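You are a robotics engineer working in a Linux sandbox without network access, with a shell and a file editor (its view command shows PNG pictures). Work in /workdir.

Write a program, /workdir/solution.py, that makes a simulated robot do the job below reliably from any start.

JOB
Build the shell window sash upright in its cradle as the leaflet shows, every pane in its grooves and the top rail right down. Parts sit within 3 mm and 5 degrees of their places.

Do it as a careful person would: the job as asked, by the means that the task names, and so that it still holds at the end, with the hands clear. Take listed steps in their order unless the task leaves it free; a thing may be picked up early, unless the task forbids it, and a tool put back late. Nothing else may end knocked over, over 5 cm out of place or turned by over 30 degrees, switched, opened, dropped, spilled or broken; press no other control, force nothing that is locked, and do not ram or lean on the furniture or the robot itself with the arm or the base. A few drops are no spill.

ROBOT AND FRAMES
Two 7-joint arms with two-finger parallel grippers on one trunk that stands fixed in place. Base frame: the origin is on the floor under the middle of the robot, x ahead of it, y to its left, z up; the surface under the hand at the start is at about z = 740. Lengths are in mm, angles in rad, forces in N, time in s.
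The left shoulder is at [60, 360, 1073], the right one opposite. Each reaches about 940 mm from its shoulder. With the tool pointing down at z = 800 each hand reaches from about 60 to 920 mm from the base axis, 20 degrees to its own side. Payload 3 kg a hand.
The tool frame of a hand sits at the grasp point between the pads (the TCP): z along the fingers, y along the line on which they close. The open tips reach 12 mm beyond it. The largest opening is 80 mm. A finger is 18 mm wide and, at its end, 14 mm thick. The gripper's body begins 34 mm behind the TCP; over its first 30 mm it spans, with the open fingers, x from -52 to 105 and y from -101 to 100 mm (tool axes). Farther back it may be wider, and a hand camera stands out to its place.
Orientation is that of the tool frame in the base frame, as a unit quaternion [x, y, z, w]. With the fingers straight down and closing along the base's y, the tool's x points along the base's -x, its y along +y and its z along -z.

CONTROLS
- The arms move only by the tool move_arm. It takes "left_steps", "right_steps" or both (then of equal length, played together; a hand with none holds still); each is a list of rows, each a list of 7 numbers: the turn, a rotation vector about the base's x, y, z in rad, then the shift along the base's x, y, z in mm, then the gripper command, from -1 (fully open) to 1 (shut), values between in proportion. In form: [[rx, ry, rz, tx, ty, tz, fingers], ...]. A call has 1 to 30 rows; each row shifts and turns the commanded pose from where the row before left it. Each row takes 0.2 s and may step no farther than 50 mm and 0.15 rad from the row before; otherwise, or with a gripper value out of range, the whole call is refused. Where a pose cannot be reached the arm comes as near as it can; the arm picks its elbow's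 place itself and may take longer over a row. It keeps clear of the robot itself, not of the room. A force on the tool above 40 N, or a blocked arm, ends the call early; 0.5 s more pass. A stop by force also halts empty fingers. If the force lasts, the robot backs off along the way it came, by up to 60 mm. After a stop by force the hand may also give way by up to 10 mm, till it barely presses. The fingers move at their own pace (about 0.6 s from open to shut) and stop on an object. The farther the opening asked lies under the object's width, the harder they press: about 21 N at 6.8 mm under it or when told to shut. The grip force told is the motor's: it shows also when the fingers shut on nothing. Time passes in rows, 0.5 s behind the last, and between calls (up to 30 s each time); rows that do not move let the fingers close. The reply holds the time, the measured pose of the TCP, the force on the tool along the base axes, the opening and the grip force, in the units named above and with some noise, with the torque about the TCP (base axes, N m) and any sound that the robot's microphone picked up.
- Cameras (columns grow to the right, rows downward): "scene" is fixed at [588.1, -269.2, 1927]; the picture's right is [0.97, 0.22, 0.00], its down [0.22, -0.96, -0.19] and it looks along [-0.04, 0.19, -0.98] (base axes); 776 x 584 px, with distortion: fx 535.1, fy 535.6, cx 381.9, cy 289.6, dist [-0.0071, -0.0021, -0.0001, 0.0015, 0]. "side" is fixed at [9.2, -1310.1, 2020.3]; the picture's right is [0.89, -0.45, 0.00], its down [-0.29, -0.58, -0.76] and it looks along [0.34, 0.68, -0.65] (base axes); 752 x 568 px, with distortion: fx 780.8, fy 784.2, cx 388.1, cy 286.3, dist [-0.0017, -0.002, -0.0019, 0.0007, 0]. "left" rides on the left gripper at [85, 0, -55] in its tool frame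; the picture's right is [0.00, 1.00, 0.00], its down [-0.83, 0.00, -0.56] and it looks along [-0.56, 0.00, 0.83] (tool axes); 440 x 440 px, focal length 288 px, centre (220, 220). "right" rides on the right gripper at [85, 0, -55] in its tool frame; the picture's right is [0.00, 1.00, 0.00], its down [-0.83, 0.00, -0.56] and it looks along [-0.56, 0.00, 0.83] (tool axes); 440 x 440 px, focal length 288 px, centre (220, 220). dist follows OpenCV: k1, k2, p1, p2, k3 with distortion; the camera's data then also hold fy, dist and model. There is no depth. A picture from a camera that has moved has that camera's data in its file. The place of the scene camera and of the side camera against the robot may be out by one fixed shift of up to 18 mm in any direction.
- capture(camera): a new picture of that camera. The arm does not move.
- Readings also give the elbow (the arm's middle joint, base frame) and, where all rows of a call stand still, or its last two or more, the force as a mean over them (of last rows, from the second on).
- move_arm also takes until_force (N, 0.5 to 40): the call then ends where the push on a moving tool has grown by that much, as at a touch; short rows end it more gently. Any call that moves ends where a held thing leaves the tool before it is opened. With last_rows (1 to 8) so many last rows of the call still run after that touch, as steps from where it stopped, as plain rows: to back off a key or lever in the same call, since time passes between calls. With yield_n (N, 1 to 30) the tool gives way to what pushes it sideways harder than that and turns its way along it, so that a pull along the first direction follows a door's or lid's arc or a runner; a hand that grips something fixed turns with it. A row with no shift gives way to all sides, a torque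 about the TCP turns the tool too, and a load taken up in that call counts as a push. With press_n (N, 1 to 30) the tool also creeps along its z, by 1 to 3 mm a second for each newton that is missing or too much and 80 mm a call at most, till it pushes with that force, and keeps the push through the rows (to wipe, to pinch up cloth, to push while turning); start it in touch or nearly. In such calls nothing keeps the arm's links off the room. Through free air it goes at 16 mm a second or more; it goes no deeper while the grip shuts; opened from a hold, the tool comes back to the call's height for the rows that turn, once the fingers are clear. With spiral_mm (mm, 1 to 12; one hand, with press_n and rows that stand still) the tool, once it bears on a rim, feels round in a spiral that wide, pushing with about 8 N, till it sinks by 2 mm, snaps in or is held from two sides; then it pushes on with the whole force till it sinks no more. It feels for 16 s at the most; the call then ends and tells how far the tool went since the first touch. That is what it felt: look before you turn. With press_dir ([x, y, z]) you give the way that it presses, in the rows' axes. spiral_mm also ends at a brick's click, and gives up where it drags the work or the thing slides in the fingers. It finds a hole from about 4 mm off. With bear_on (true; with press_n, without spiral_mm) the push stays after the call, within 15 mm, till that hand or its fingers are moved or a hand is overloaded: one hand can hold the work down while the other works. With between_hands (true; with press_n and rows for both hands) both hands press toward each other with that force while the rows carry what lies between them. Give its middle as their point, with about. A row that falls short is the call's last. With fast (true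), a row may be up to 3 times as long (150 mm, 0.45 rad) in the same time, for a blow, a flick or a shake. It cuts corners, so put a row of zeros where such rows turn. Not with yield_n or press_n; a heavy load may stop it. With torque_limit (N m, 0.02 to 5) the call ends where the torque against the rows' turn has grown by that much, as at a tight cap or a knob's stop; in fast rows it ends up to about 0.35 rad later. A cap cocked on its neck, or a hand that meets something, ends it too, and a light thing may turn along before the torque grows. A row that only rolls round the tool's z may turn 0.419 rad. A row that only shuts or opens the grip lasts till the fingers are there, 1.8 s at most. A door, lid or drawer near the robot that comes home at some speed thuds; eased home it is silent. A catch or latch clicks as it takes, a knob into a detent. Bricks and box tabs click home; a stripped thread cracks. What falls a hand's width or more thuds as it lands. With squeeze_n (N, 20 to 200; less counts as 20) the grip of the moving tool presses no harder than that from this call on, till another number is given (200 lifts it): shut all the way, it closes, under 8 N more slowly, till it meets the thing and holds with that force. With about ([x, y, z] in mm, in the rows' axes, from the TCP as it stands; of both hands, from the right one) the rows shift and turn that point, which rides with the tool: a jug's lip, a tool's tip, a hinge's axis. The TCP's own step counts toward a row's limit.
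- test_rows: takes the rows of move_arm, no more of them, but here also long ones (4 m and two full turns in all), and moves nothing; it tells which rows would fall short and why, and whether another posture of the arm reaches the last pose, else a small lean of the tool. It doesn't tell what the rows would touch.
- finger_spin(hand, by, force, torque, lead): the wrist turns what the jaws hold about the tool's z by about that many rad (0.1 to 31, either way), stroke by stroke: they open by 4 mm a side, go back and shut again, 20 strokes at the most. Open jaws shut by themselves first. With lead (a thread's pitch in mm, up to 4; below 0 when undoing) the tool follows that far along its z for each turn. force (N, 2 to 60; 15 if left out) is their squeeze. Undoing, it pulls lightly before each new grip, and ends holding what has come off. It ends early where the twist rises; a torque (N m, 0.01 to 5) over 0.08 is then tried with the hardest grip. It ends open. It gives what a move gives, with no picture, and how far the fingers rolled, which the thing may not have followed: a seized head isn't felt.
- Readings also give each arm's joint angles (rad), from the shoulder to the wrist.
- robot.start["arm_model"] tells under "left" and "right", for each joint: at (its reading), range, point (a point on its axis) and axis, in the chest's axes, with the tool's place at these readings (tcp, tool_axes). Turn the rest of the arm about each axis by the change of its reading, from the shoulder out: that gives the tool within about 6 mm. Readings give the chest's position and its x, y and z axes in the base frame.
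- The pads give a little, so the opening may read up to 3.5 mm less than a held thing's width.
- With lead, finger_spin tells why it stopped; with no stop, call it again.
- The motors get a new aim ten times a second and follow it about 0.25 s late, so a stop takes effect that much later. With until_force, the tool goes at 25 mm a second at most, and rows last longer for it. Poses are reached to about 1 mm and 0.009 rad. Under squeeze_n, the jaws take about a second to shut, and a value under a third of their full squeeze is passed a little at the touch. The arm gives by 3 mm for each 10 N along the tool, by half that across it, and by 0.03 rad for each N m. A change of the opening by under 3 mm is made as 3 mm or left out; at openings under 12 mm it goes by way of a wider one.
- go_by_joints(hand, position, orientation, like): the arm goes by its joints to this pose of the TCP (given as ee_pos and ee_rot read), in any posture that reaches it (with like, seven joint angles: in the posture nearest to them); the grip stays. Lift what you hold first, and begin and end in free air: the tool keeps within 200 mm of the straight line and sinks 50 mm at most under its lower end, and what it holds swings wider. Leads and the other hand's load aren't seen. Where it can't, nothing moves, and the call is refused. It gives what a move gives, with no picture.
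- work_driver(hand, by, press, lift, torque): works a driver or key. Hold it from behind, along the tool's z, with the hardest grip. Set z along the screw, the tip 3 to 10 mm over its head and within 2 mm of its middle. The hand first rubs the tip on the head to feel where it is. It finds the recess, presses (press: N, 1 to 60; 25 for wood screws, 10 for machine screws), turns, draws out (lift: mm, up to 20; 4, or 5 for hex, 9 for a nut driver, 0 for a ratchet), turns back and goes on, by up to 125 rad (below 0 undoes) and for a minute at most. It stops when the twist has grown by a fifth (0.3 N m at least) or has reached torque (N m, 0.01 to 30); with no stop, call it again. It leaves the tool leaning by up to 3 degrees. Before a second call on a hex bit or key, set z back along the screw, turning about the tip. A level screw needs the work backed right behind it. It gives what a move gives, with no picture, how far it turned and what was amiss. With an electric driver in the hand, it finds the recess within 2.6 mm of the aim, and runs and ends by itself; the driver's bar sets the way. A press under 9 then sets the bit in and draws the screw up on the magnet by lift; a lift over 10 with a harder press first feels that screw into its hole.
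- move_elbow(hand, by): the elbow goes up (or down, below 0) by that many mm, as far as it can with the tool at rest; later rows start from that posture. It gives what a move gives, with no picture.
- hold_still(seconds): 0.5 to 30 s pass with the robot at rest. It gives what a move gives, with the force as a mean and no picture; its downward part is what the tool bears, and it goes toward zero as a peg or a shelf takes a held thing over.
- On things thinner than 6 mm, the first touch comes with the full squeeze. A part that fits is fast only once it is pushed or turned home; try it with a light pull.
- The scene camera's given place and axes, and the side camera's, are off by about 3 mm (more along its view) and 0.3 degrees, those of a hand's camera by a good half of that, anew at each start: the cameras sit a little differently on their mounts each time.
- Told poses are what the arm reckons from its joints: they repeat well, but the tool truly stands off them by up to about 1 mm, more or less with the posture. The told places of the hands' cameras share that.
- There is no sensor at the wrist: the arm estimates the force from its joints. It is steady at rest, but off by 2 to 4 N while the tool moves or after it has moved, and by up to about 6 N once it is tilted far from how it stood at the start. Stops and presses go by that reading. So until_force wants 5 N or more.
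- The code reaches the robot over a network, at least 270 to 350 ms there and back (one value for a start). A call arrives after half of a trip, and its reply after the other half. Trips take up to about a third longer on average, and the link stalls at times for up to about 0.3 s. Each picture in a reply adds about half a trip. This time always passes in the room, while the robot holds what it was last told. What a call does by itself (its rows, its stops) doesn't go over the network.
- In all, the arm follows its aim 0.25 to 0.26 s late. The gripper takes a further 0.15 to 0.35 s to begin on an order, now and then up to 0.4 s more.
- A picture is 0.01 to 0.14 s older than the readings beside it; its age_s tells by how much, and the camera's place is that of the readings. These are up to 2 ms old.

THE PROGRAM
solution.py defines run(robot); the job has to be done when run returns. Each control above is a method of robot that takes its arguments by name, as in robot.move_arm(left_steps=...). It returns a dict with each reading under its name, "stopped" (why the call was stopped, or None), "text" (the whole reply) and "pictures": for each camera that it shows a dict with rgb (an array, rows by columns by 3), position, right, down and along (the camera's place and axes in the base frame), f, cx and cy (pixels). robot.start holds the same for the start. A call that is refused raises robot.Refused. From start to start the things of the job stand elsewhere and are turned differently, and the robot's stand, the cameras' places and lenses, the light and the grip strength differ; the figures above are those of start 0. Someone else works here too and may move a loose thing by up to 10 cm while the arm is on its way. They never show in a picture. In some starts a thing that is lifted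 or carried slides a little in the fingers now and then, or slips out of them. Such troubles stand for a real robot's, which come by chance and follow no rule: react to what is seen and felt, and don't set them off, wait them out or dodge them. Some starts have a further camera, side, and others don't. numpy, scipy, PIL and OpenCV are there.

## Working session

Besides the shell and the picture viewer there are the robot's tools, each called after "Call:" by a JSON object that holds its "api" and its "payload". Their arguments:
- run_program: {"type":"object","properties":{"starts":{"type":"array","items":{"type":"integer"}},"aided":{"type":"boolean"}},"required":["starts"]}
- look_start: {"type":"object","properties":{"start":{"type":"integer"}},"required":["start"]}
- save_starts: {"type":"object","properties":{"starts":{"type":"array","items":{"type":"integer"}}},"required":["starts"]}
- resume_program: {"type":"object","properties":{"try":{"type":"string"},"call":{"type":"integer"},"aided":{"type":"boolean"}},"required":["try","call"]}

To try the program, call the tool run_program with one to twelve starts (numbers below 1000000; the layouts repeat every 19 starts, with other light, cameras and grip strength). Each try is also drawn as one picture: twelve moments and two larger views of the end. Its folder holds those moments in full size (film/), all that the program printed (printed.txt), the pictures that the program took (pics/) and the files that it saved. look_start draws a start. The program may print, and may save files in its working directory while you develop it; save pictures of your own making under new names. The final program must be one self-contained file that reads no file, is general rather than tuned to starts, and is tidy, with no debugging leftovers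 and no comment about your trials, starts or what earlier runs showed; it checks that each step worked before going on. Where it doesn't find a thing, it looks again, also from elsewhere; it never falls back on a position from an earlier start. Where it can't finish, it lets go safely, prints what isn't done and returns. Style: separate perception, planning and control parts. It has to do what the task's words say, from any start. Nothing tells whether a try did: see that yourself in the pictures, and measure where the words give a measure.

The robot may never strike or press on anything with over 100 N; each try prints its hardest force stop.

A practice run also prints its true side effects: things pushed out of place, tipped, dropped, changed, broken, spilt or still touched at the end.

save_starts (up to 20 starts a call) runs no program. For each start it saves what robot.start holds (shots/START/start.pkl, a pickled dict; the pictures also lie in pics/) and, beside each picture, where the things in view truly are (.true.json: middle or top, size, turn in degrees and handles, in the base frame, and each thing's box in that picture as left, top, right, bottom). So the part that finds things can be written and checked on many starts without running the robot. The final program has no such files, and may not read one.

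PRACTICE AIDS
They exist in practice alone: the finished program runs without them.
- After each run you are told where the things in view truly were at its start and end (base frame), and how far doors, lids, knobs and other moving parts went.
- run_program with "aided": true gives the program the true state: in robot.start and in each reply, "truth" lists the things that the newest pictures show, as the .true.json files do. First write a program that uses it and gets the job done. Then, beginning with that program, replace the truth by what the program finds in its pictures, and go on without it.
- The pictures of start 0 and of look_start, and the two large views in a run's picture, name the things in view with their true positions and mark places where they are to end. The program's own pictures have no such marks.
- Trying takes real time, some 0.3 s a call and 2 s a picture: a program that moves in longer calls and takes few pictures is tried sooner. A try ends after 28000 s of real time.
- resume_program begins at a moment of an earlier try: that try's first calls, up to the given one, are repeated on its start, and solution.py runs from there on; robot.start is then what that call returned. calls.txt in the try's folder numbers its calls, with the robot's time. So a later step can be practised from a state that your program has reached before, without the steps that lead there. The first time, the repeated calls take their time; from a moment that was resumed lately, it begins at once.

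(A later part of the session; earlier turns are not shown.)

```bash
cd /workdir && python - <<'EOF'
import cv2,numpy as np,glob
d='runs/025_start75/pics/'
ns=['391_left','398_left','400_left','402_left','405_left','430_left','432_left','446_left','448_left','452_left','460_left','413_left']
ims=[]
for n in ns:
    im=cv2.imread(d+n+'.png'); cv2.putText(im,n,(5,20),0,0.7,(0,0,255),2); ims.append(im)
cv2.imwrite('v/a.png',np.vstack([np.hstack(ims[i:i+4]) for i in range(0,12,4)]))
EOF
cat src/31_plan.py | sed -n 1,480p
```

```text
# =============================================================================
# Planning: the job, and ways to take a part and to put it somewhere
# =============================================================================

LOOK_RISE = 75.0
OVERHANG = 25.0
LEVEL_REACH = 400.0  # the x at which the left hand best lies level at the table's end
FLIPS = [np.diag([x, y, x * y, 1.0]) for x in SIGNS for y in SIGNS]


class Place:
    """A part's place in the cradle's frame, the level at which it enters, and how far it may slide down unheld."""

    def __init__(self, name, kind, pose, mouth, slide):
        self.name, self.kind, self.pose, self.slide = name, kind, pose, slide
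        outline = apply(pose, SHAPES[kind].corners)
        self.entry = mouth - outline[:, 2].min()
        self.rise = self.entry + 14.0 + 0.05 * np.ptp(outline[:, 0])
        self.play = {"pane": 5.0, "bar": 2.5}.get(kind, 1.8)
        self.flips = [flip for flip in FLIPS if kind != "stile" or flip[2, 2] > 0]

    def path(self, lift, attempt):
        """The part's poses on its way in, in the cradle's frame; each attempt aims a little differently."""
        along, across = ((0, 0), (0, 0), (1.2, 0), (-1.2, 0), (0, 1.5), (0, -1.5), (2.4, 0), (-2.4, 0))[attempt % 8]
        stations = [(0, self.rise - 4, 0), (0, lift or -1.5, 0)]
        if self.kind == "bar":
            # A bar has no lead-in: one end dips past its shoulder and nudges that upright, then the other follows.
            side, level = SIGNS[(attempt + 1) % 2], SHOULDER + SHAPES["bar"].high[2]
            dipped, nudged = (-0.7 * side, level - 1.5, 8 * side), (1.7 * side, level - 1.5, 8 * side)
            stations = [(dipped[0], self.rise - 4, 8 * side), dipped, dipped, nudged, nudged,
                        (nudged[0], level - 8, 3 * side), (0, max(level - 12, lift), 0), (0, lift, 0)]
        centre = self.pose[:3, 3] + (along, across, 0)
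        return [moved_to(turn(y=deg(dip)) @ self.pose, *(centre + (x, 0, z))) for x, z, dip in stations]


def leaflet_steps():
    cheeks, rail_top = 35.0, 43.0
    middle = rail_top + SHOULDER
    tips = middle + UPRIGHT_HALF
    openings = list(enumerate((114.0, 38.0, -38.0, -114.0), 1))

    def standing(x):
        """An upright's pose, with a groove toward the middle."""
        return shift(x, 0, middle) @ turn(y=-np.pi / 2 if x > 0 else np.pi / 2)

    return [
        [Place("bottom rail", "rail", shift(z=rail_top - RAIL_HALF[2]), cheeks, 4.0)],
        [Place(f"stile {k}", "stile", standing(x), rail_top, 12.0) for k, x in ((1, 157.0), (2, -157.0))],
        [Place(f"mullion {k}", "mullion", standing(x), rail_top, 14.0) for k, x in ((1, 76.0), (2, 0.0), (3, -76.0))],
        [Place(f"lower pane {k}", "pane", shift(x, 0, middle - 36.7), tips, 80.0) for k, x in openings],
        [Place(f"short bar {k}", "bar", shift(x, 0, middle), tips, 61.0) for k, x in openings],
        [Place(f"upper pane {k}", "pane", shift(x, 0, middle + 36.7), tips, 24.0) for k, x in openings],
        [Place("top rail", "rail", shift(z=middle + SHOULDER + RAIL_HALF[2]), tips, 12.0)],
    ]


class World:
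    """The fixtures, the loose parts, the parts built in by their places, and the table's left end once it is known."""

    def __init__(self, fixtures, loose=(), built=(), end=np.inf):
        self.fixtures, self.loose, self.built, self.end = fixtures, list(loose), dict(built), end
        self.cradle, self.rack = fixtures["cradle"], fixtures["rack"]
        self.wall = fixtures["leaflet"].centre[0] + 205
        self.lane = self.cradle.centre[0] - 150

    def things(self, but=()):
        return [thing for thing in [*self.fixtures.values(), *self.loose, *self.built.values()] if thing not in but]

    def goal(self, place):
        return self.cradle.pose @ place.pose

    def on_bench(self, part):
        """Whether a part lies well within the part of the table that is this job's."""
        low = apply(part.pose, part.shape.corners).min(0) - self.cradle.centre
        return low[0] > -280 and low[1] > -560

    @property
    def panes(self):
        """The panes in the rack."""
        return [part for part in self.loose if part.racked]

    @property
    def slots(self):
        """The places in the rack that hold a pane."""
        return [inverse(self.rack.pose) @ pane.pose for pane in self.panes]

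    def move_rack(self, pose):
        step = spot_of(pose) @ inverse(self.rack.pose)
        for thing in [self.rack] + self.panes:
            thing.pose = step @ thing.pose

    def settle(self):
        """Evens out the poses of the parts as they were seen: fallen panes face out, flat wood rests on the table."""
        for part in self.loose:
            if part.fallen:
                part.pose = facing_out(part.pose)
            elif part.kind != "pane" and part.lies_flat:
                part.pose = part.flat

    def later(self, places, loose):
        """The world once these places are filled as well, with these parts still loose."""
        more = {place: Thing(place.kind, self.goal(place)) for place in places}
        return World(self.fixtures, loose, {**self.built, **more}, self.end)

    def changed(self, part, *others):
        """The world without this loose part, and with the others."""
        rest = [thing for thing in self.loose if thing is not part]
        return World(self.fixtures, rest + list(others), self.built, self.end)

    def room(self, but=()):
        return Room(self.things(but), self.wall, self.end)


def cheapest_first(options):
    return sorted(options, key=lambda option: option[0])


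def grips(part, aside):
    """(cost, tool pose) of the grips on a part: those for building it in, or any for setting it aside."""
    tilts = [(abs(tilt) / 5, tilt) for tilt in (0, 10, -10, 20, -20, 30, -30, 40, -40)]
    if part.kind == "pane":
        # Where it lies flat, the lower finger is to lift it a little as it closes.
        edge = raised(part.pose, 1.5 * abs(part.pose[2, 1])) @ shift(z=PANE_HALF - 6)
        return [(cost, edge @ tool_pose((0, 0, 0), end, deg(tilt))) for cost, tilt in tilts[:7] for end in (0, np.pi)]
    floor, found = part.floor, []
    top = apply(inverse(floor) @ part.pose, part.shape.corners)[:, 2].max()
    if part.kind == "rail":
        options = [(cost + abs(x) / 8 + extra, x, top - depth, tilt, 0) for cost, tilt in tilts[:7]
                   for x in (0, 20, -20, 38, -38) for extra, depth in ((0, 11), (4, -3))]
    elif part.kind == "bar" and aside:
        options = [(cost + 4 * across, 0, 0, tilt, across) for cost, tilt in tilts for across in (0, 1)]
    elif part.kind == "bar":
        options = [(0, 0, 0, 0, 0)]
    elif aside:
        options = [(cost + abs(x) / 20, x, top - 10, tilt, 0) for cost, tilt in tilts for x in (0, 30, -30, 55, -55)]
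    else:
        options = [(abs(tilt - 45) / 3 + abs(x - 59) / 4, x, 0, tilt, 0)
                   for tilt in (33, 39, 45, 48) for x in (55, 59, 63)]
    for (cost, x, height, tilt, across), end in itertools.product(options, (0, np.pi)):
        tool = turn(z=end + across * np.pi / 2) @ tool_pose((x, 0, 0), 0, deg(tilt))
        tool = raised(tool, max(height, 2.2 - apply(tool, hand_shape(40).corners)[:, 2].min()))
        if apply(tool, fingers_shape(40).corners)[:, 2].min() < top - 8:
            found.append((cost, floor @ tool))
    return found


def touches(point):
    """(cost, tool pose) of the ways to set the shut fingertips down on a point."""
    tilts = [0] + [sign * tilt for tilt in (15, 25, 35, 45, 62) for sign in SIGNS]
    for tilt, roll, yaw in itertools.product(tilts, (0, 12, -12, 22, -22), range(0, 360, 15)):
        tool = tool_pose((0, 0, 0), deg(yaw), deg(tilt)) @ turn(x=deg(roll))
        tips = apply(tool, fingers_shape(0).corners)
        lowest = tips[tips[:, 2] < tips[:, 2].min() + 0.5].mean(0)
        yield (abs(tilt) + 1.5 * abs(roll)) / 10, shift(*(point - lowest)) @ tool


class Course:
    """The effort of dragging a pane from any spot on the table to a goal, round the things in the way."""

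    CELL = 10.0

    def __init__(self, world, pane, goal):
        self.low = world.cradle.centre[:2] - (350, 540)
        xs, ys = np.arange(self.low[0], world.wall - 60, self.CELL), np.arange(self.low[1], world.end - 60, self.CELL)
        self.spots = np.stack(np.meshgrid(xs, ys, indexing="ij"), -1)
        points = np.vstack([apply(thing.pose, thing.shape.skin) for thing in world.things([pane])])
        low, tall = (cKDTree(points[points[:, 2] > level, :2]).query(self.spots)[0]
                     for level in (pane.floor[2, 3] + 6, TABLE + 60))
        behind, beside = np.moveaxis(self.spots - world.cradle.centre[:2], 2, 0)
        out_of_reach = (behind > 0) & (np.abs(beside) < 15)
        self.effort = 1.0 + 2 * (tall < 110) + 5 * (low < 56) + 20 * (low < 38) + 100 * ((low < 20) | out_of_reach)
        self.rest = np.full(self.effort.shape, 1e6)
        self.rest[self.cells(goal)] = 0.0
        for kernel in [cv2.getStructuringElement(form, (3, 3)) for form in (cv2.MORPH_CROSS, cv2.MORPH_RECT)] * 200:
            self.rest = np.minimum(self.rest, cv2.erode(self.rest, kernel) + self.effort)

    def cells(self, spots):
        cells = np.rint((spots - self.low) / self.CELL).astype(int)
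        return tuple(np.clip(cells, 0, np.subtract(self.effort.shape, 1)).T)

    def stages(self, start, goal):
        """Spots to which a straight drag leads on: first where that is about the easiest way, the goal foremost."""
        here, spots = self.rest[self.cells(start)], self.spots[::3, ::3].reshape(-1, 2)
        spots = spots[(norm(spots - start, axis=1) < 400) & (self.rest[self.cells(spots)] < here - 3)]
        stages = []
        for spot in [goal] * int(norm(goal - start) < 220) + list(spots):
            path = np.linspace(start, spot, int(np.abs(spot - start).max() / self.CELL) + 1)[1:]
            efforts, rest = self.effort[self.cells(path)], self.rest[self.cells(spot)]
            detour = (efforts.sum() - 6) / (here - rest + 1e-6)
            if detour < 1.2 or detour < 3 and efforts.max() <= max(self.effort[self.cells(start)], 15):
                stages.append((detour >= 1.2, rest, len(stages), spot))
        return [stage[-1] for stage in sorted(stages)]


def slid(part, move, share=1.0):
    """The step that makes a share of a move over the table: x, y, and a spin about the part's middle."""
    x, y, spin = share * np.array(move)
    return shift(x, y) @ shift(*part.centre) @ turn(z=spin) @ shift(*-part.centre)


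class Way:
    """How a hand takes a part, and where it lets go of it."""

    def __init__(self, part, side, take, drags=False):
        self.part, self.side, self.take, self.drags = part, side, take, drags
        self.sidelong = part.fallen and not drags
        self.in_hand = inverse(take) @ part.pose
        self.width = np.ptp(apply(self.in_hand, part.shape.corners)[:, 1])
        self.opening = self.place = self.goal = self.hover = self.put = None
        self.cost = self.lift = 0.0

    def before(self, by):
        """The tool's pose as it comes to the part: from above, or along the face of a fallen pane."""
        return self.take @ shift(z=-by) if self.sidelong else raised(self.take, by)


class Planner:
    """Chooses hands, grips and free spots."""

    def __init__(self, arms):
        self.arms = arms
        self.past_other = {other_side(side): Room([], np.inf, -np.inf, (arm, arm.posture(arm.rest)))
                           for side, arm in arms.items()}
        self.failed = []

    def doubt(self, way):
        """The cost of a way for being like those that went wrong; it is not tried a third time."""
        misses = [difference(way.take, other.take) for other in self.failed if other.side == way.side]
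        count = sum(norm(miss[:3]) < 15 and norm(miss[3:]) < 0.15 for miss in misses)
        return 5.0 * count if count < 2 else np.inf

    def strain(self, side, poses, room):
        """The cost of bringing an arm to these poses: infinite where it can't get there with the other at rest."""
        arm, past_other, cost = self.arms[side], self.past_other[side], 0.0
        for pose in poses:
            joints = arm.posture(pose)
            if (joints is None or any(one.arm_gap(arm.balls(joints)) < 12 for one in (room, past_other))
                    or past_other.gap(hand_shape(80), pose) < 22):
                return np.inf
            cost = max(cost, 12 * (0.3 - arm.slack(joints)) + max(0.0, 1.2 - joints[3]))
        return cost

    @staticmethod
    def crowding(gap):
        return np.inf if gap < 3 else 1.5 * max(0.0, 7 - gap)

    def taking(self, way, room):
        """The cost of taking the part this way; sets the opening."""
        cost = self.strain(way.side, [way.take, way.before(LOOK_RISE)], room)
        if cost == np.inf:
            return cost
        options = []
        for extra, spare in ((0, 26), (2, 14)):
            opening = round(min(way.width + spare, 80))
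            gap = min(room.gap(hand_shape(opening), way.before(by)) for by in (0, 15, 35, 55, LOOK_RISE))
            options.append((extra + self.crowding(gap), opening))
        extra, way.opening = min(options)
        return cost + extra

    @staticmethod
    def least_lift(way, tool, slide, room):
        """How far above this tool pose the hand has to let go, to stay clear; None if that is more than the slide."""
        hand = hand_shape(round(min(way.width + 12, 80)))
        lifts = np.arange(max(0.0, slide - 34), slide + 1, 2)
        return next((by for by in lifts if room.gap(hand, raised(tool, by)) >= 3), None)

    def putting(self, way, goals, rise, slide, room):
        """The cost of bringing the part to the best of the goals; sets where the hand lets go."""
        best, hand = np.inf, hand_shape(round(min(way.width + 12, 80)))
        for goal in goals:
            tool = goal @ inverse(way.in_hand)
            if tool[2, 2] > -0.5 or self.arms[way.side].posture(raised(tool, rise)) is None:
                continue
            lift = self.least_lift(way, tool, slide, room)
            if lift is None:
                continue
            put = raised(tool, lift)
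            cost = self.strain(way.side, [put, raised(tool, rise), raised(put, 70)], room) + lift / 4
            cost += self.crowding(min(room.gap(hand, raised(put, by)) for by in (8 if lift else 0, 15, 30, 50)))
            cost += 0.5 * abs(wrap(yaw_of(put) - yaw_of(way.take)))
            if cost < best:
                best, way.goal, way.hover, way.put, way.lift = cost, goal, raised(tool, rise), put, lift
        return best

    def laying(self, way, pose, room):
        """The cost of laying the part down at the pose, either way round.  A bar that was on its side can't be
        turned all the way; it is set on its edge, and sinks flat."""
        if way.part.kind == "bar" and way.part.on_its_side:
            goals = [way.part.shape.laid(spot_of(pose), sign * deg(28)) @ flip for sign in SIGNS for flip in FLIPS]
            return self.putting(way, goals, 45.0, 8.0, room)
        return self.putting(way, [pose, spot_of(pose) @ HALF_TURN @ inverse(spot_of(pose)) @ pose], 45.0, 0.0, room)

    def passable(self, way):
        """Whether the joints let the arm go from its rest to the part, and on with it."""
        arm = self.arms[way.side]
        joints = arm.passage(arm.posture(arm.rest), arm.rest, way.before(LOOK_RISE), way.take)
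        return joints is not None and (way.put is None or arm.passage(joints, way.take, way.hover, way.put) is not None)

    def best_way(self, world, parts, aside, putting):
        """The cheapest way to take one of the parts and put it as putting(way, room) says; None if there is none."""
        room, best = world.room(), None
        rooms = {part: world.room([part]) for part in parts}
        options = [(cost, part, take) for part in parts for cost, take in grips(part, aside)]
        for (cost, part, take), side in itertools.product(cheapest_first(options), SIDES):
            if best and cost >= best.cost - best.lift / 4 - 1.5:
                break
            way = Way(part, side, take)
            way.cost = cost + self.doubt(way) + self.taking(way, room)
            if way.cost < (best.cost if best else np.inf):
                way.cost += putting(way, rooms[part])
                best = way if way.cost < (best.cost if best else np.inf) and self.passable(way) else best
        return best

    def into(self, world, parts, place):
        """A way to build one of the parts in at the place."""
        goals = [world.goal(place) @ flip for flip in place.flips]
        way = self.best_way(world, parts, False,
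                            lambda one, room: self.putting(one, goals, place.rise, place.slide - 2, room))
        if way:
            way.place = place
        return way

    def off_table(self, world, part):
        """A way to take the part at all."""
        return self.best_way(world, [part], True, lambda way, room: 0.0)

    @staticmethod
    def free_spots(world, part):
        """Poses on the bare table, in front of the sash and to its right, at which the part could lie."""
        x, y = world.cradle.centre[:2]
        wishes = {"rail": (x - 175, y), "bar": (x - 140, y), "pane": (x - 175, y + 200)}
        wish = wishes.get(part.kind, (min(x - 70, 530), y - 350))
        to_be_turned = part.kind == "pane" or part.kind == "bar" and part.on_its_side
        resting = part.shape.laid(np.eye(4), 0 if to_be_turned else roll_of(part.flat))
        room, spots = world.room([part]), []
        for dx, dy, angle in itertools.product(range(-245, 150, 35), range(-490, 300, 35), (90, 0, 45, 135)):
            pose = shift(x + dx, y + dy, TABLE) @ turn(z=deg(angle)) @ resting
            if world.on_bench(Thing(part.kind, pose)):
                spots.append((norm(pose[:2, 3] - wish) + 25 * (angle != 90) + 60 * ((dx + dy) % 2), len(spots), pose))
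        return (pose for _, _, pose in sorted(spots) if room.gap(part.shape, pose, table=False) > 32)

    def aside(self, world, part, suits):
        """A way to lay the part on a free spot that suits(part as it would lie there)."""
        if self.off_table(world, part) is None:
            return None
        for pose in itertools.islice(self.free_spots(world, part), 240):
            if suits(Thing(part.kind, pose)):
                way = self.best_way(world, [part], True, lambda one, room: self.laying(one, pose, room))
                if way:
                    return way
        return None

    def footholds(self, points, room):
        """(side, tool pose) of ways, each unlike the others, to set the shut fingertips on one of the (cost, point)."""
        options, found = [(cost + extra, tool) for extra, point in points for cost, tool in touches(point)], []
        for (_, tool), side in itertools.product(cheapest_first(options), SIDES):
            if (all(one != side or norm(other[:3, :3] - tool[:3, :3]) > 0.55 for one, other in found)
                    and all(room.gap(hand_shape(0), raised(tool, by)) >= 5 for by in (0, 30, LOOK_RISE))
                    and self.strain(side, [raised(tool, -4), raised(tool, LOOK_RISE)], room) < 3.5):
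                found.append((side, tool))
        return found

    def dragging(self, world, part, points, moves):
        """A way to slide the part by the first of the moves that fingertips on one of the points can make."""
        room = world.room([part])
        footholds = self.footholds(points, room)
        for move in moves if footholds else ():
            steps = [slid(part, move, share) for share in np.linspace(1, 0, int(norm(move) / 12) + 4)[:-1]]
            for side, tool in footholds:
                poses = [raised(steps[0] @ tool, LOOK_RISE)] + [step @ tool for step in steps]
                clear = all(room.gap(hand_shape(0), pose) >= 4.5 for pose in poses)
                if clear and self.strain(side, poses[:1] + poses[1::3], room) < 4:
                    way = Way(part, side, tool, drags=True)
                    way.opening, way.goal, way.hover, way.put = 30, steps[0] @ part.flat, *poses[:2]
                    if self.passable(way) and not self.doubt(way):
                        return way
        return None

    def into_reach(self, world, part):
        """A way to drag a wooden part to where it can be taken."""
        room, half = world.room([part]), part.shape.high[0]
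        least = min(room.gap(part.shape, part.pose, table=False) - 1, 6.0)

        def suits(move):
            poses = [slid(part, move, share) @ part.pose for share in np.linspace(0, 1, 12)[1:]]
            moved = Thing(part.kind, poses[-1])
            clear = world.on_bench(moved) and all(room.gap(part.shape, pose, table=False) > least for pose in poses)
            after = clear and self.off_table(world.changed(part, moved), moved)
            return after and after.cost < 9

        offsets = (0, -0.3 * half, 0.3 * half, -0.6 * half, 0.6 * half) if half > 50 else (0, -14, 14)
        points = [(3 * abs(x) / half, 2 * part.centre - apply(part.floor, (-x, 0, 0))) for x in offsets]
        angles = deg([180, 200, 160, 225, 135, 250, 110, 270, 90, 315, 45, 0])
        moves = [(by * np.cos(angle), by * np.sin(angle), 0) for by in (40, 70, 100, 135) for angle in angles]
        return self.dragging(world, part, points, filter(suits, moves))

    def to_the_end(self, world, pane):
        """A way to drag a fallen pane toward the table's end, and at last square and part way over it."""
        start, goal = pane.centre[:2], np.array([LEVEL_REACH, world.end + OVERHANG - PANE_HALF])
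        spin = -wrap(4 * heading(pane.pose)) / 4
        moves = ((*(spot - start), spin * (spot is goal)) for spot in Course(world, pane, goal).stages(start, goal)
                 if pane.lies_flat or norm(spot - start) < 130)
        points = [(abs(x) / 6, apply(pane.pose, (x, 0, -10)) + (0, 0, 1)) for x in (0, -21, 21)]
        return self.dragging(world, pane, points, moves)

    def handy(self, world, part, place):
        """A way to lay the part where it can be taken easily for the place."""
        def suits(moved):
            way = self.into(world.changed(part, moved), [moved], place)
            return way is not None and self.taking(way, world.changed(part, moved).room()) < 2.5
        return self.aside(world, part, suits)

    def freeing(self, world, part):
        """A move toward getting at a part: it is dragged out, or a neighbour makes way."""
        way = self.into_reach(world, part)
        others = [other for other in world.loose if other is not part and other.kind != "pane"]
        for other in sorted(others, key=lambda one: norm(one.centre - part.centre))[:4]:
            without = world.changed(other)
            if way is None and (self.off_table(without, part) or self.into_reach(without, part)):
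                way = self.aside(world, other, lambda moved: norm(moved.centre - part.centre) > 220)
        return way

    def next_way(self, world, places):
        """The next move of a step: a part into a place, else to where it is handy, else one that frees a part."""
        parts = sorted((part for part in world.loose if part.kind == places[0].kind), key=lambda part: part.centre[0])
        wood = [part for part in parts if part.kind != "pane" and not (part.kind == "rail" and part.on_its_side)]
        ways = itertools.chain(
            (self.into(world, parts, place) for place in places),
            (self.to_the_end(world, part) for part in parts if part.fallen and world.end < np.inf),
            (self.handy(world, part, places[0]) for part in wood),
            (self.freeing(world, part) for part in wood))
        return next(filter(None, ways), None)

    def clearing(self, world, steps):
        """A move, if one is needed, that gets a part away from where the sash would shut it in."""
        for index, places in reversed(list(enumerate(steps))):
            kinds = {step[0].kind for step in steps[index:]}
            standing = [place for step in steps[:index] for place in step] + places[:-1]
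            for part in world.loose:
                if part.kind == places[0].kind != "pane":
                    others = [thing for thing in world.loose if thing.kind in kinds - {part.kind}]
                    later = self.off_table(world.later(standing, others + [part]), part)
                    if later is None or later.cost > 9:
                        def suits(moved):
                            way = self.off_table(world.later(standing, others + [moved]), moved)
                            return way is not None and way.cost < 1.5
                        way = self.aside(world, part, suits)
                        if way is None and later is None and not self.off_table(world, part):
                            way = self.freeing(world, part)
                        if way:
                            return way
        return None

    def pressing(self, world, part, point, depth):
        """A side and a tool pose with which the shut fingertips can push a point of a built part down, or None."""
        room = world.room([part])
        for (_, tool), side in itertools.product(cheapest_first(touches(point)), SIDES[::1 if point[1] > 0 else -1]):
            poses = [raised(tool, by) for by in np.arange(-depth, 90, 10)]
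            if all(room.gap(hand_shape(0), pose) >= 4 for pose in poses) and self.strain(side, poses[::3], room) < 2:
                return side, tool
        return None


def viewpoint(target, distance, yaw, slope):
    """The tool pose whose camera looks at the target, along the yaw and by the slope off the vertical."""
    camera = tool_pose((0, 0, 0), yaw, np.arctan2(0.5607, 0.828) - slope) @ CAMERA_IN_TOOL
    camera[:3, 3] = target - distance * camera[:3, 2]
    return camera @ inverse(CAMERA_IN_TOOL)
```

View /workdir/v/a.png

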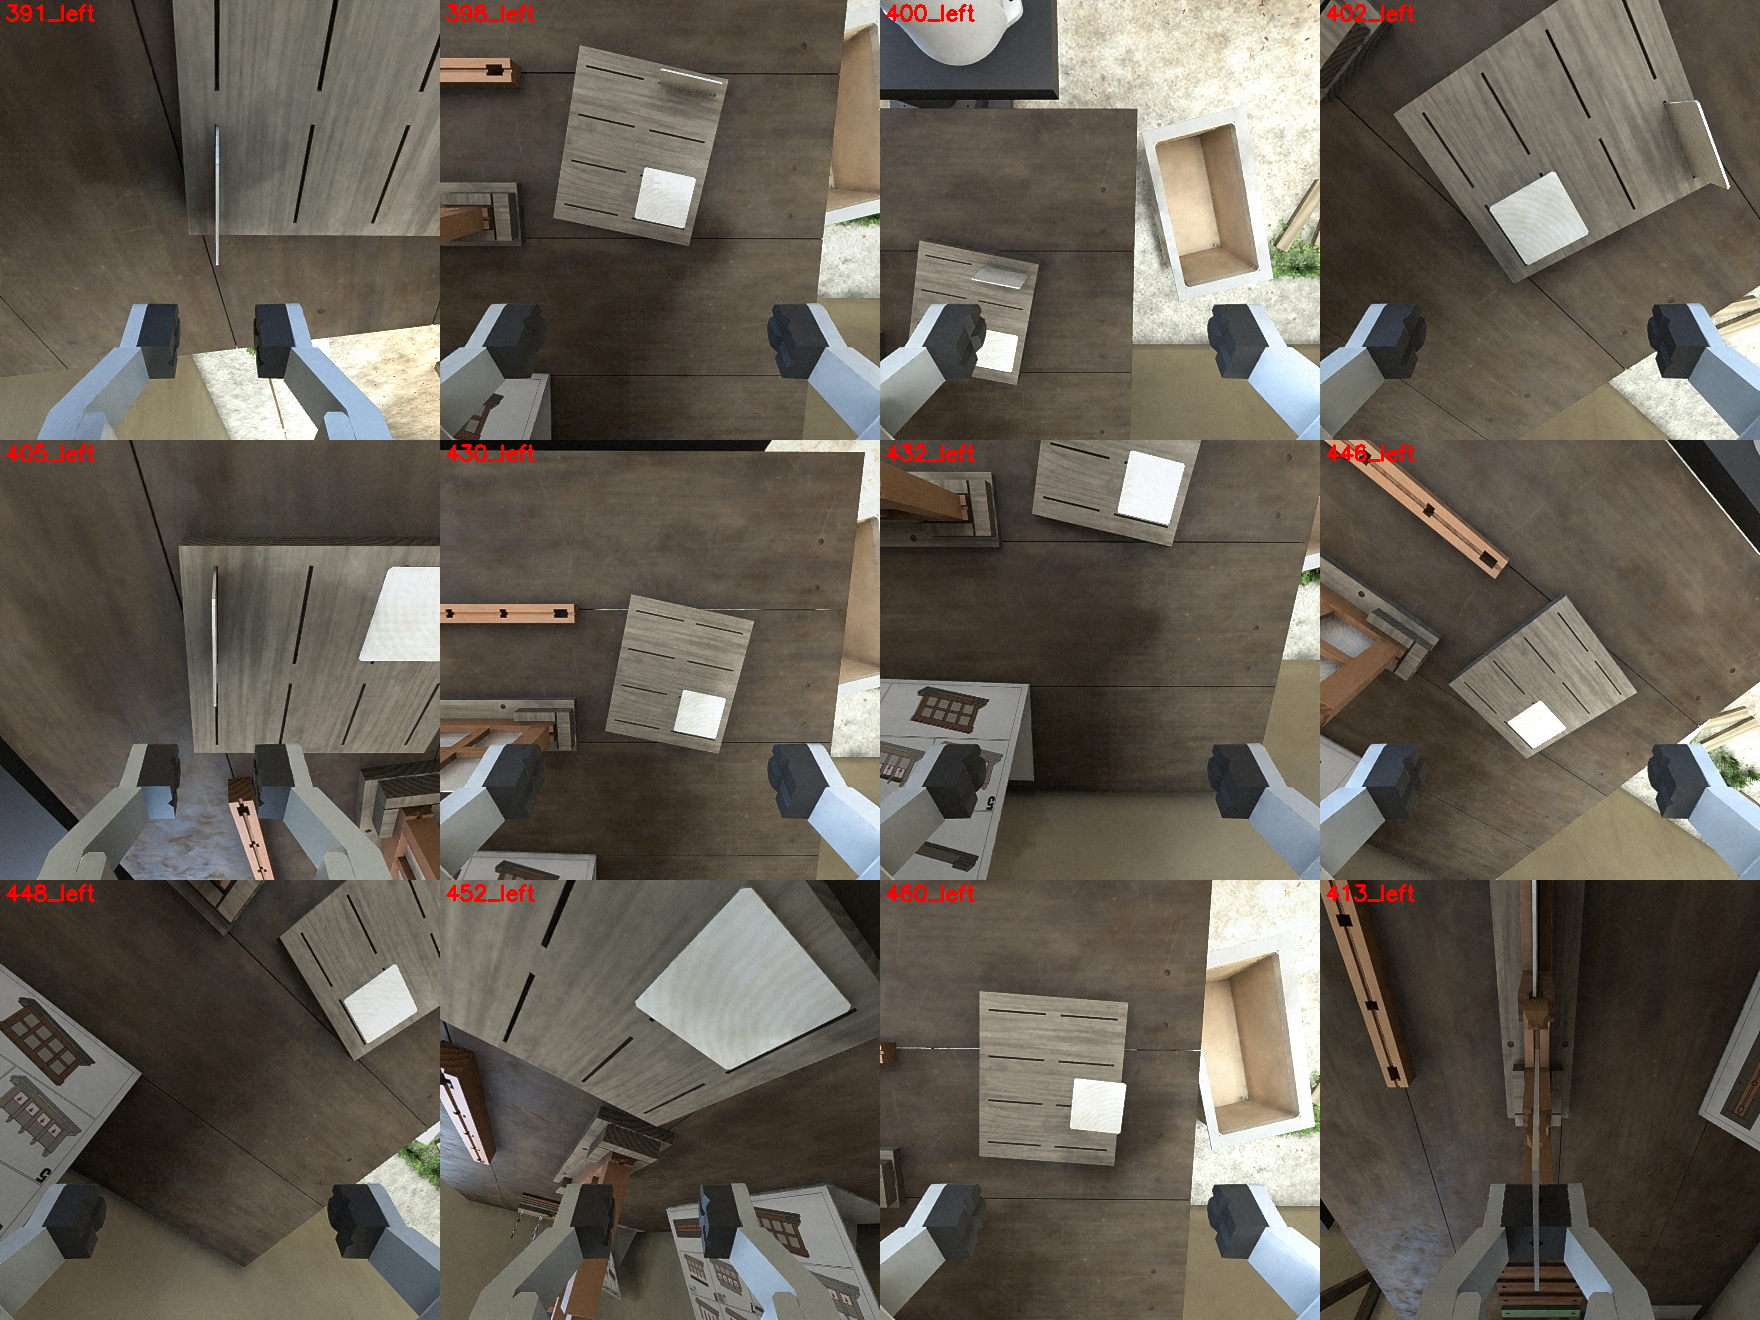

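```bash
cd /workdir && cat dev/resume.py dev/hook.py dev/ev.py; cat src/22_track.py; sed -n 1,168p src/30_arm.py
```

```text
"""resume.py RUN N [stop]: build solution.py to go on from the state logged at call N of RUN."""
from ev import *
import base64,zlib,os
E=events(sys.argv[1]); st=[e[2] for e in E if e[1]=='state' and e[0]==int(sys.argv[2])][0]
start=E[0][2]; st['start']={k:v for k,v in start.items() if k not in('truth',)}
st['start']['pictures']={k:{**v,'rgb':v['rgb'][:8,:8]} for k,v in start['pictures'].items() if k in('left','right')}
open('/tmp/extra.py','w').write(f"_STATE=_pk.loads(_zl.decompress(_b64.b64decode({base64.b64encode(zlib.compress(pickle.dumps(st)))!r})))\n"+(f"_STOP={sys.argv[3]!r}\n" if len(sys.argv)>3 else '')+(open(sys.argv[4]).read() if len(sys.argv)>4 else ''))
os.system('/workdir/mk.sh /tmp/extra.py')


# ---- development logging ----
import pickle as _pk, time as _time, traceback as _tb, inspect as _insp, base64 as _b64, zlib as _zl
_plain_run = run
_LOG = open('log.txt', 'w'); _EV = open('events.pkl', 'wb'); _N = [0]; _T = [0.0]; _TRUTH = [None]; _W0 = _time.time(); _STATE = None; _STOP = None
np.set_printoptions(precision=1, suppress=True, linewidth=220)
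def _log(*a):
    print(f'[{_N[0]} t{_T[0]:.0f}]', *a, file=_LOG, flush=True)
def _ev(*a):
    _pk.dump((_N[0],) + a, _EV); _EV.flush()
class _Done(Exception): pass
_print = print
def print(*a, **k):
    _print(*a, **k)
    if not k: _print(f'[{_N[0]} t{_T[0]:.0f}] PRINT', *a, file=_LOG, flush=True)
class _Robot:
    def __init__(s, r):
        s.r = r; s.start = r.start; s.Refused = r.Refused
        if _STATE: s.start = {**_STATE['start'], **{k: v for k, v in r.start.items() if k != 'pictures'}}; _N[0] = _STATE['n']
        _ev('start', s.start)
    def __getattr__(s, name):
        def call(**k):
            _N[0] += 1
            try: r = getattr(s.r, name)(**k)
            except s.Refused as e: _log('REFUSED', name, e); raise
            _T[0] = r.get('time', _T[0]); _ev('call', name, k, r)
            if r.get('truth'): _TRUTH[0] = r['truth']
            extra = [l[:110] for l in r['text'].split('\n') if not l.startswith(('left_', 'right_', 'time', 'chest', 'left joints', 'right joints', 'taken', 'truth', 'hardest press')) and 'stops so far' not in l]
            if name != 'capture' and (r.get('stopped') or extra): _log(name, {a: b for a, b in k.items() if 'steps' not in a and a not in ('like', 'position', 'orientation')}, '|'.join(extra)[:300])
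            return r
        return call
def _truth(kind, p):
    near = [x for x in (_TRUTH[0] or []) if kind in x['name'] and norm(np.array(x['centre']) - p) < 25]
    return f" truth-fit {np.array(near[0]['centre']) - p}" if near else ''
_fit = fit_shape
def fit_shape(shape, guess, sigma, views, screens=(), search=True):
    f = _fit(shape, guess, sigma, views, screens, search)
    kind = next((k for k, v in SHAPES.items() if v is shape), 'sash'); who = _insp.stack(0); who = next(x.function for x in who[1:] if x.function not in ('fit_along', 'refit', 'fit_rack', '<listcomp>', '<genexpr>', 'rolled', 'fit'))
    if len(views) <= 2 and who not in ('fit_lying', 'find_rack', 'find_fixtures', 'take_stock', 'find_panes', 'find_table_end'):
        d = difference(guess, f.pose)
        _log(' fit', who, kind, f'v{len(views)} {f.support:.2f}/{f.crosswise:.2f}/{f.clarity:.2f}/{f.count}', (f.pose - guess)[:3, 3], np.degrees(guess[:3, :3] @ d[3:]), _truth(kind, f.pose[:3, 3]))
        _ev('fit', who, kind, guess, f.pose, [v.pose for v in views], f.support)
    return f
def _wrap(cls, name, before=None, after=None):
    g = getattr(cls, name)
    def f(self, *a, **k):
        if before: before(self, *a, **k)
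        try: r = g(self, *a, **k)
        except Setback as e:
            if not getattr(e, 'seen', 0): e.seen = 1; _log('SETBACK', e)
            raise
        if after: after(self, r, *a, **k)
        return r
    setattr(cls, name, f)
def _state(s):
    w = s.world
    return dict(n=_N[0], fixtures={k: t.pose for k, t in w.fixtures.items()}, loose=[(t.kind, t.pose) for t in w.loose], built=[p.name for p in w.built],
                end=w.end, hands={h.side: (h.mount, h.aim, h.opening) for h in s.hands})
def _way(s, w):
    what = w.place.name if w.place else f'{"drag" if w.drags else "aside"} {w.part.kind} to {w.goal[:3, 3]}'
    _log('==', what, w.side, 'from', w.part.centre, f'tilt {np.degrees(np.arccos(min(1, -w.take[2, 2]))):.0f} cost {w.cost:.1f} lift {w.lift} open {w.opening} cpu {_time.process_time():.0f} wall {_time.time() - _W0:.0f}')
    _ev('state', _state(s))
    if _STOP and _STOP in what: raise _Done
def _restore(s, r, robot):
    if _STATE:
        places = {p.name: p for step in s.steps for p in step}
        w = s.hands.world = World({k: Thing(k, p) for k, p in _STATE['fixtures'].items()}, [Thing(*x) for x in _STATE['loose']], end=_STATE.get('end', np.inf))
        for n in _STATE['built']: w.built[places[n]] = Thing(places[n].kind, w.goal(places[n]))
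        for h in s.hands: h.mount, h.aim, h.opening = _STATE['hands'][h.side]
_survey = Lookout.survey
Lookout.survey = lambda s: None if _STATE else _survey(s)
def _stock(s, r, *a):
    _log('stock', ' '.join(f'{t.kind}{t.centre.round()}' + ('' if t.kind not in STOCK or t.lies_flat and t.pose[2, 2] > .9 else f'p{np.degrees(np.arcsin(t.pose[2, 0])):.0f}r{np.degrees(roll_of(t.pose)):.0f}') for t in s.world.things() if t.kind not in ('pane', 'margin', 'leaflet', 'cradle') and t not in s.world.built.values()), 'missing', s.missing())
_wrap(Builder, '__init__', None, _restore)
_wrap(Builder, 'attempt', _way)
_wrap(Builder, 'press', lambda s, p, h: _log('PRESS', p.name, h))
_wrap(Lookout, 'take_stock', None, _stock)
_wrap(Lookout, 'height', None, lambda s, r, h, p: _log(' height', p.name, r if r is None else round(r, 1)))
_wrap(Lookout, 'watch', None, lambda s, r, h, p, *a: _log(' watch', r and (r.eye, np.degrees(np.arctan2(r.pose[1, 2], r.pose[0, 2])).round())))
_wrap(Hand, 'feel', None, lambda s, r, p, f: _log(' feel', f, (s.pose - p[-1])[:3, 3], np.degrees(rotvec(s.pose @ inverse(p[-1]))), 'F', s.readings[s.side + '_ft_force']))
_wrap(Hand, 'set_fingers', None, lambda s, r, o: o or _log(' fingers', s.width, s.readings[s.side + '_grip_force']))
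def run(robot):
    try: _plain_run(_Robot(robot))
    except _Done: pass
    except Exception: _log(_tb.format_exc()); print(_tb.format_exc()[-600:])
    _log('end wall', round(_time.time() - _W0))
from util import *
def events(run):
    f=open(glob.glob(f'/workdir/runs/{run}*/events.pkl')[0],'rb'); out=[]
    try:
        while True: out.append(pickle.load(f))
    except EOFError: return out
def pic(E,n):
    return next(list(e[4]['pictures'].values())[0] for e in E if e[0]==n and e[1]=='call')
def crop(S,p,point,half=60,sc=4):
    v=S['View'](p); c=v.project(np.array(point,float)); 
    M=np.array([[sc,0,half*sc-c[0]*sc],[0,sc,half*sc-c[1]*sc]]); im=cv2.warpAffine(p['rgb'][:,:,::-1].copy(),M,(2*half*sc,2*half*sc),flags=cv2.INTER_CUBIC)
    return im[::-1,::-1].copy() if p['down'][2]>0 else im


# =============================================================================
# Perception: a closer look at things whose place is about known
# =============================================================================

def fit_held(part, guess, tool, views, screens):
    """Fits a part in a hand, which can only have slid and turned between the flat pads."""
    across = np.abs(guess[:3, :3].T @ tool[:3, 1]) > 0.7

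    def fit(pose, slide, some):
        sigma = np.r_[np.where(across, 1.0, slide), np.where(across, 0.8 * slide, 0.4)]
        return (fit_shape if part.kind == "pane" else fit_along)(part.shape, pose, sigma, some, screens)

    near = fit(guess, 2.0, views)
    fits = [near, fit(fit(guess, 7.0, views[:1]).pose, 1.5, views)]
    if max(one.support for one in fits) < 0.8:
        fits += [fit(tool @ turn(y=by) @ inverse(tool) @ guess, 3.0, views) for by in deg([-7, 7, -14, 14, -22, 22])]
    # A pane's outline is faint against the leaflet, so it takes more to believe that it has slid.
    return max(fits, key=lambda one: one.merit * (1.2 if one is near and part.kind == "pane" else 1.0))


def fit_in_slot(pane, views, screens, slide):
    """Fits a pane that has dropped back into its slot, where it may have come to rest on a corner."""
    guesses = [raised(pane.pose, PANE_HALF * (np.cos(lean) + abs(np.sin(lean)) - 1)) @ turn(y=lean)
               for lean in deg(np.arange(-40, 41, 8))]
    return max((fit_shape(pane.shape, guess, (slide, 0.5, slide, 0.5, 4, 0.3), views, screens) for guess in guesses),
               key=lambda fit: fit.merit)


def align_view(view, sash, pose, screens):
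    """Sets a view's camera right against the sash.  Tells whether that worked."""
    fit = fit_shape(sash, pose, (1.5, 1.5, 1.5, 0.15, 0.15, 0.2), [view], screens)
    if fit.good(0.5, 80):
        view.move(pose @ inverse(fit.pose))
    return fit.good(0.5, 80)


def likeness(part, pose, view, screens, wood):
    """How much of a pane's or a bar's face, were it at the pose, has its colour.  wood: the sash's colour."""
    if part.kind == "pane":
        points = corners(np.linspace(-20, 20, 9), (0,), np.linspace(-23, 23, 16))
    else:
        front = np.sign(apply(inverse(pose), view.eye)[1])
        section = [(10, z) for z in np.linspace(-6, 6, 7)] + [(7, 7), (4, 7)]
        points = [(x, front * y, z) for x in np.linspace(-25, 25, 14) for y, z in section]
    points = apply(pose, points)
    points = points[view.sees(points, screens)]
    if len(points) < 30:
        return 0.0
    if part.kind == "bar":
        return np.mean(warmth(colours(view, points)) > warmth(wood) - 0.35)
    above, below = (paleness(colours(view, points + (0, 0, by))) for by in (2.5, -2.5))
    return np.mean((np.minimum(above, below) > paleness(wood) + 0.45) & (np.abs(above - below) < 0.2))


def height_by_colour(part, most, view, screens, wood):
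    """About how far a pane or a bar stands above its place; None if it is not seen on the way there."""
    heights = np.arange(0, most, 2.0)
    shares = np.array([likeness(part, raised(part.pose, by), view, screens, wood) for by in heights])
    if shares.max() < 0.75:
        return None
    first = np.argmax(shares >= 0.75)
    return heights[first + (0 if part.kind == "pane" else shares[first:first + 4].argmax())]


def height_by_edges(part, heights, view, screens):
    """How far the highest end of a wooden part stands above its place; None if it is at none of the heights."""
    up, across = np.abs(part.pose[2, :3]) > 0.7, np.arange(3) == 1
    sigma = np.r_[np.where(up, 5.0 if up[0] else 2.5, 0.6), np.where(across, 1.0, 0.2)]
    best = None
    for by in heights:
        fit = fit_shape(part.shape, raised(part.pose, by), sigma, [view], screens)
        best = fit if best is None or fit.merit > best.merit else best
        if best.good(0.75, 12):
            break
    if not best.good(0.55, 12):
        return None
    return (apply(best.pose, part.shape.corners) - apply(part.pose, part.shape.corners))[:, 2].max()


def height_above(part, most, view, things):
    """How far a built part stands above its place; None if it is not seen on the way there."""
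    screens = screens_of(things, part)
    if part.kind not in ("pane", "bar"):
        return height_by_edges(part, np.arange(0, most, 8.0), view, screens)
    frame = np.vstack([apply(thing.pose, thing.shape.skin) for thing in things
                       if thing.kind in ("stile", "mullion") and thing.top > TABLE + 100])
    frame = frame[view.sees(frame, screens)]
    if not len(frame):
        return None
    height = height_by_colour(part, most, view, screens, np.median(colours(view, frame), axis=0))
    if height is None or part.kind == "pane":
        return height
    closer = height_by_edges(part, [height], view, screens)
    return height if closer is None or abs(closer - height) > 5 else closer


# =============================================================================
# Planning: the arms and the room they have
# =============================================================================

SIDES = ("left", "right")
OUTWARD = {"left": 1, "right": -1}


def other_side(side):
    return "left" if side == "right" else "right"


def tool_pose(position, yaw=0.0, tilt=0.0):
    """The tool pointing down, then tilted so that its camera rises, then turned about the vertical."""
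    return shift(*position) @ turn(z=yaw) @ turn(y=tilt) @ DOWN


def yaw_of(tool):
    return np.arctan2(-tool[1, 0] - tool[0, 1], tool[1, 1] - tool[0, 0])


class Arm:
    """The kinematics of one arm."""

    MARGIN = 0.1
    BALLS = np.array([70.0] * 4 + [66.0] * 2 + [64.0] * 3 + [50.0] * 2 + [57.0] * 3)
    BASE = Shape([column(120, (-330, 70))])  # about the shoulder, with the room that the robot leaves round it

    def __init__(self, start, side):
        model = start["arm_model"][side]
        chest = np.array(start["chest position"])
        self.at = np.array(model["at"])
        self.low, self.high = np.array(model["range"]).T
        self.low[3] = 0.5
        self.axes = np.array(model["axis"]) / norm(model["axis"], axis=1, keepdims=True)
        self.points = np.array(model["point"]) + chest
        self.home = shift(*(chest + model["tcp"]))
        self.home[:3, :3] = Rotation.from_matrix(np.array(model["tool_axes"]).T).as_matrix()
        self.twists = np.zeros((7, 4, 4))
        self.twists[:, :3, :3] = np.cross(np.eye(3), self.axes[:, None])
        self.twists[:, :3, 3] = np.cross(self.points, self.axes)
        self.squares = self.twists @ self.twists
        self.outward = OUTWARD[side]
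        self.rest = tool_pose((300, 560 * self.outward, 1080))
        self.hub = 480.0, 100.0 * self.outward

    def forward(self, joints):
        """The tool's pose, and each joint's axis and place."""
        angles = (joints - self.at)[:, None, None]
        frames = np.eye(4) + np.sin(angles) * self.twists + (1 - np.cos(angles)) * self.squares
        for k in range(1, 7):
            frames[k] = frames[k - 1] @ frames[k]
        axes = np.einsum("kij,kj->ki", frames[:, :3, :3], self.axes)
        points = np.einsum("kij,kj->ki", frames[:, :3, :3], self.points) + frames[:, :3, 3]
        return frames[6] @ self.home, axes, points

    def settle(self, joints, target, free, rounds):
        """Turns the free joints as little as may be till the tool is at the target; None if it can't."""
        joints = joints.copy()
        for _ in range(rounds):
            tool, axes, points = self.forward(joints)
            error = np.r_[(target[:3, 3] - tool[:3, 3]) / 1000, rotvec(target[:3, :3] @ tool[:3, :3].T)]
            if norm(error) < 1e-3:
                return joints
            arms = (tool[:3, 3] - points) / 1000
            sweeps = axes[:, [1, 2, 0]] * arms[:, [2, 0, 1]] - axes[:, [2, 0, 1]] * arms[:, [1, 2, 0]]
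            slopes = np.hstack([sweeps, axes])[free]
            step = slopes @ np.linalg.solve(slopes.T @ slopes + 1e-5 * np.eye(6), error)
            joints[free] += step * min(1.0, 0.5 / np.abs(step).max())
        return None

    def slack(self, joints):
        """How far the joints are from their nearest stop."""
        return -1.0 if joints is None else np.min(np.minimum(joints - self.low, self.high - joints) - self.MARGIN)

    def posture(self, target):
        """The joints, elbow up, that put the tool at the target; None if it is out of reach."""
        reach = target[:3, 3] - 207 * target[:3, 2] - self.points[0]
        if norm(reach) > 810:
            return None
        bearing = np.arctan2(reach[1], reach[0])
        guess = np.array([bearing * self.axes[0, 2], 0.2, 0.0, 2.0, 0.0, 0.9, wrap(bearing - yaw_of(target))])
        joints = self.settle(guess, target, [0, 1, 3, 4, 5, 6], 16)
        if joints is not None:
            middle = (self.low[6] + self.high[6]) / 2
            joints[6] = middle + wrap(joints[6] - middle)
        return joints if self.slack(joints) > 0 and joints[5] > -0.1 else None

    def track(self, joints, poses):
        """The joints that the arm takes along the poses; None if it would run into a stop."""
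        least, track = min(self.slack(joints) - 0.02, 0.0), []
        for pose in poses:
            previous, joints = joints, self.settle(joints, pose, slice(None), 5)
            if self.slack(joints) < least or np.abs(joints - previous).max() > 0.45:
                return None
            track.append(joints)
        return track

    def passage(self, joints, start, *stops):
        """The joints after going through free air to the first stop and straight on to the others, or None."""
        up, near = moved_to(start, z=max(start[2, 3], stops[0][2, 3] + 40)), raised(stops[0], 15)
        middles = [up, near], [up, *self.at_hub(up, raised(near, 25)), near]
        for middle, long_way in itertools.product(middles, (False, True)):
            legs = chain([start, *middle, *stops])
            track = self.track(joints, [pose for a, b in legs for pose in line(a, b, long_way=long_way)])
            if track:
                return track[-1]
        return None

    def at_hub(self, *poses):
        """The poses moved to where the arm turns its tool most freely."""
        return [moved_to(pose, *self.hub) for pose in poses]

    def balls(self, joints):
        """The middles of the balls that hold the arm from its shoulder to its wrist."""
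        _, axes, points = self.forward(joints)
        forearm = [(-365, 0), (-295, 0), (-220, 0), (-150, 50), (-75, 80), (0, 88), (0, 40), (0, -10)]
        return np.vstack([np.linspace(points[0], points[2], 4), points[3] + np.outer((-55, 55), axes[3]),
                          points[4] - self.outward * np.array(forearm) @ axes[4:6]])


class Room:
    """What a hand has to keep clear of: things, the wall, the table as far as its left end, and the other arm,
    given as (arm, joints)."""

    FAR = 40.0

    def __init__(self, things, wall, end, other=None):
        self.clouds = [apply(thing.pose, thing.shape.skin) for thing in things]
        self.wall, self.end, self.other_balls = wall, end, None
        if other:
            arm, joints = other
            self.clouds += [apply(arm.forward(joints)[0], hand_shape(80).skin), arm.BASE.skin + arm.points[0]]
            self.other_balls = arm.balls(joints)
        self.lows = np.array([cloud.min(0) for cloud in self.clouds])
        self.highs = np.array([cloud.max(0) for cloud in self.clouds])

    def tall(self):
        points = np.vstack(self.clouds)
        return cKDTree(np.vstack([points[points[:, 2] > TABLE + 40], (0, 0, 0)]))

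    def gap(self, shape, pose, table=True):
        """The room left round a shape.  The table counts as a little lower than it is."""
        outline = apply(pose, shape.corners)
        low, high = outline.min(0), outline.max(0)
        gap = min(self.FAR, self.wall - high[0], max(low[2] - TABLE + 5, low[1] - self.end) if table else self.FAR)
        near = np.flatnonzero(((self.lows < high + gap) & (self.highs > low - gap)).all(1))
        back = inverse(pose)
        if len(near):
            points = np.vstack([self.clouds[k] for k in near])
            points = points[((points > low - gap) & (points < high + gap)).all(1)]
            gap = shape.distance(apply(back, points)).min(initial=gap)
        if self.other_balls is not None:
            gap = min(gap, (shape.distance(apply(back, self.other_balls)) - Arm.BALLS).min())
        return gap

    def arm_gap(self, balls):
        gaps = np.minimum(self.tall.query(balls, distance_upper_bound=130)[0], self.wall - balls[:, 0])
        gaps = np.minimum(gaps, np.maximum(balls[:, 2] - TABLE - 40, balls[:, 1] - self.end))
        if self.other_balls is not None:
            gaps = np.minimum(gaps, (norm(balls[:, None] - self.other_balls, axis=2) - Arm.BALLS).min(1))
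        return (gaps - Arm.BALLS).min()


def line(start, end, step=40.0, swing=0.13, long_way=False):
```

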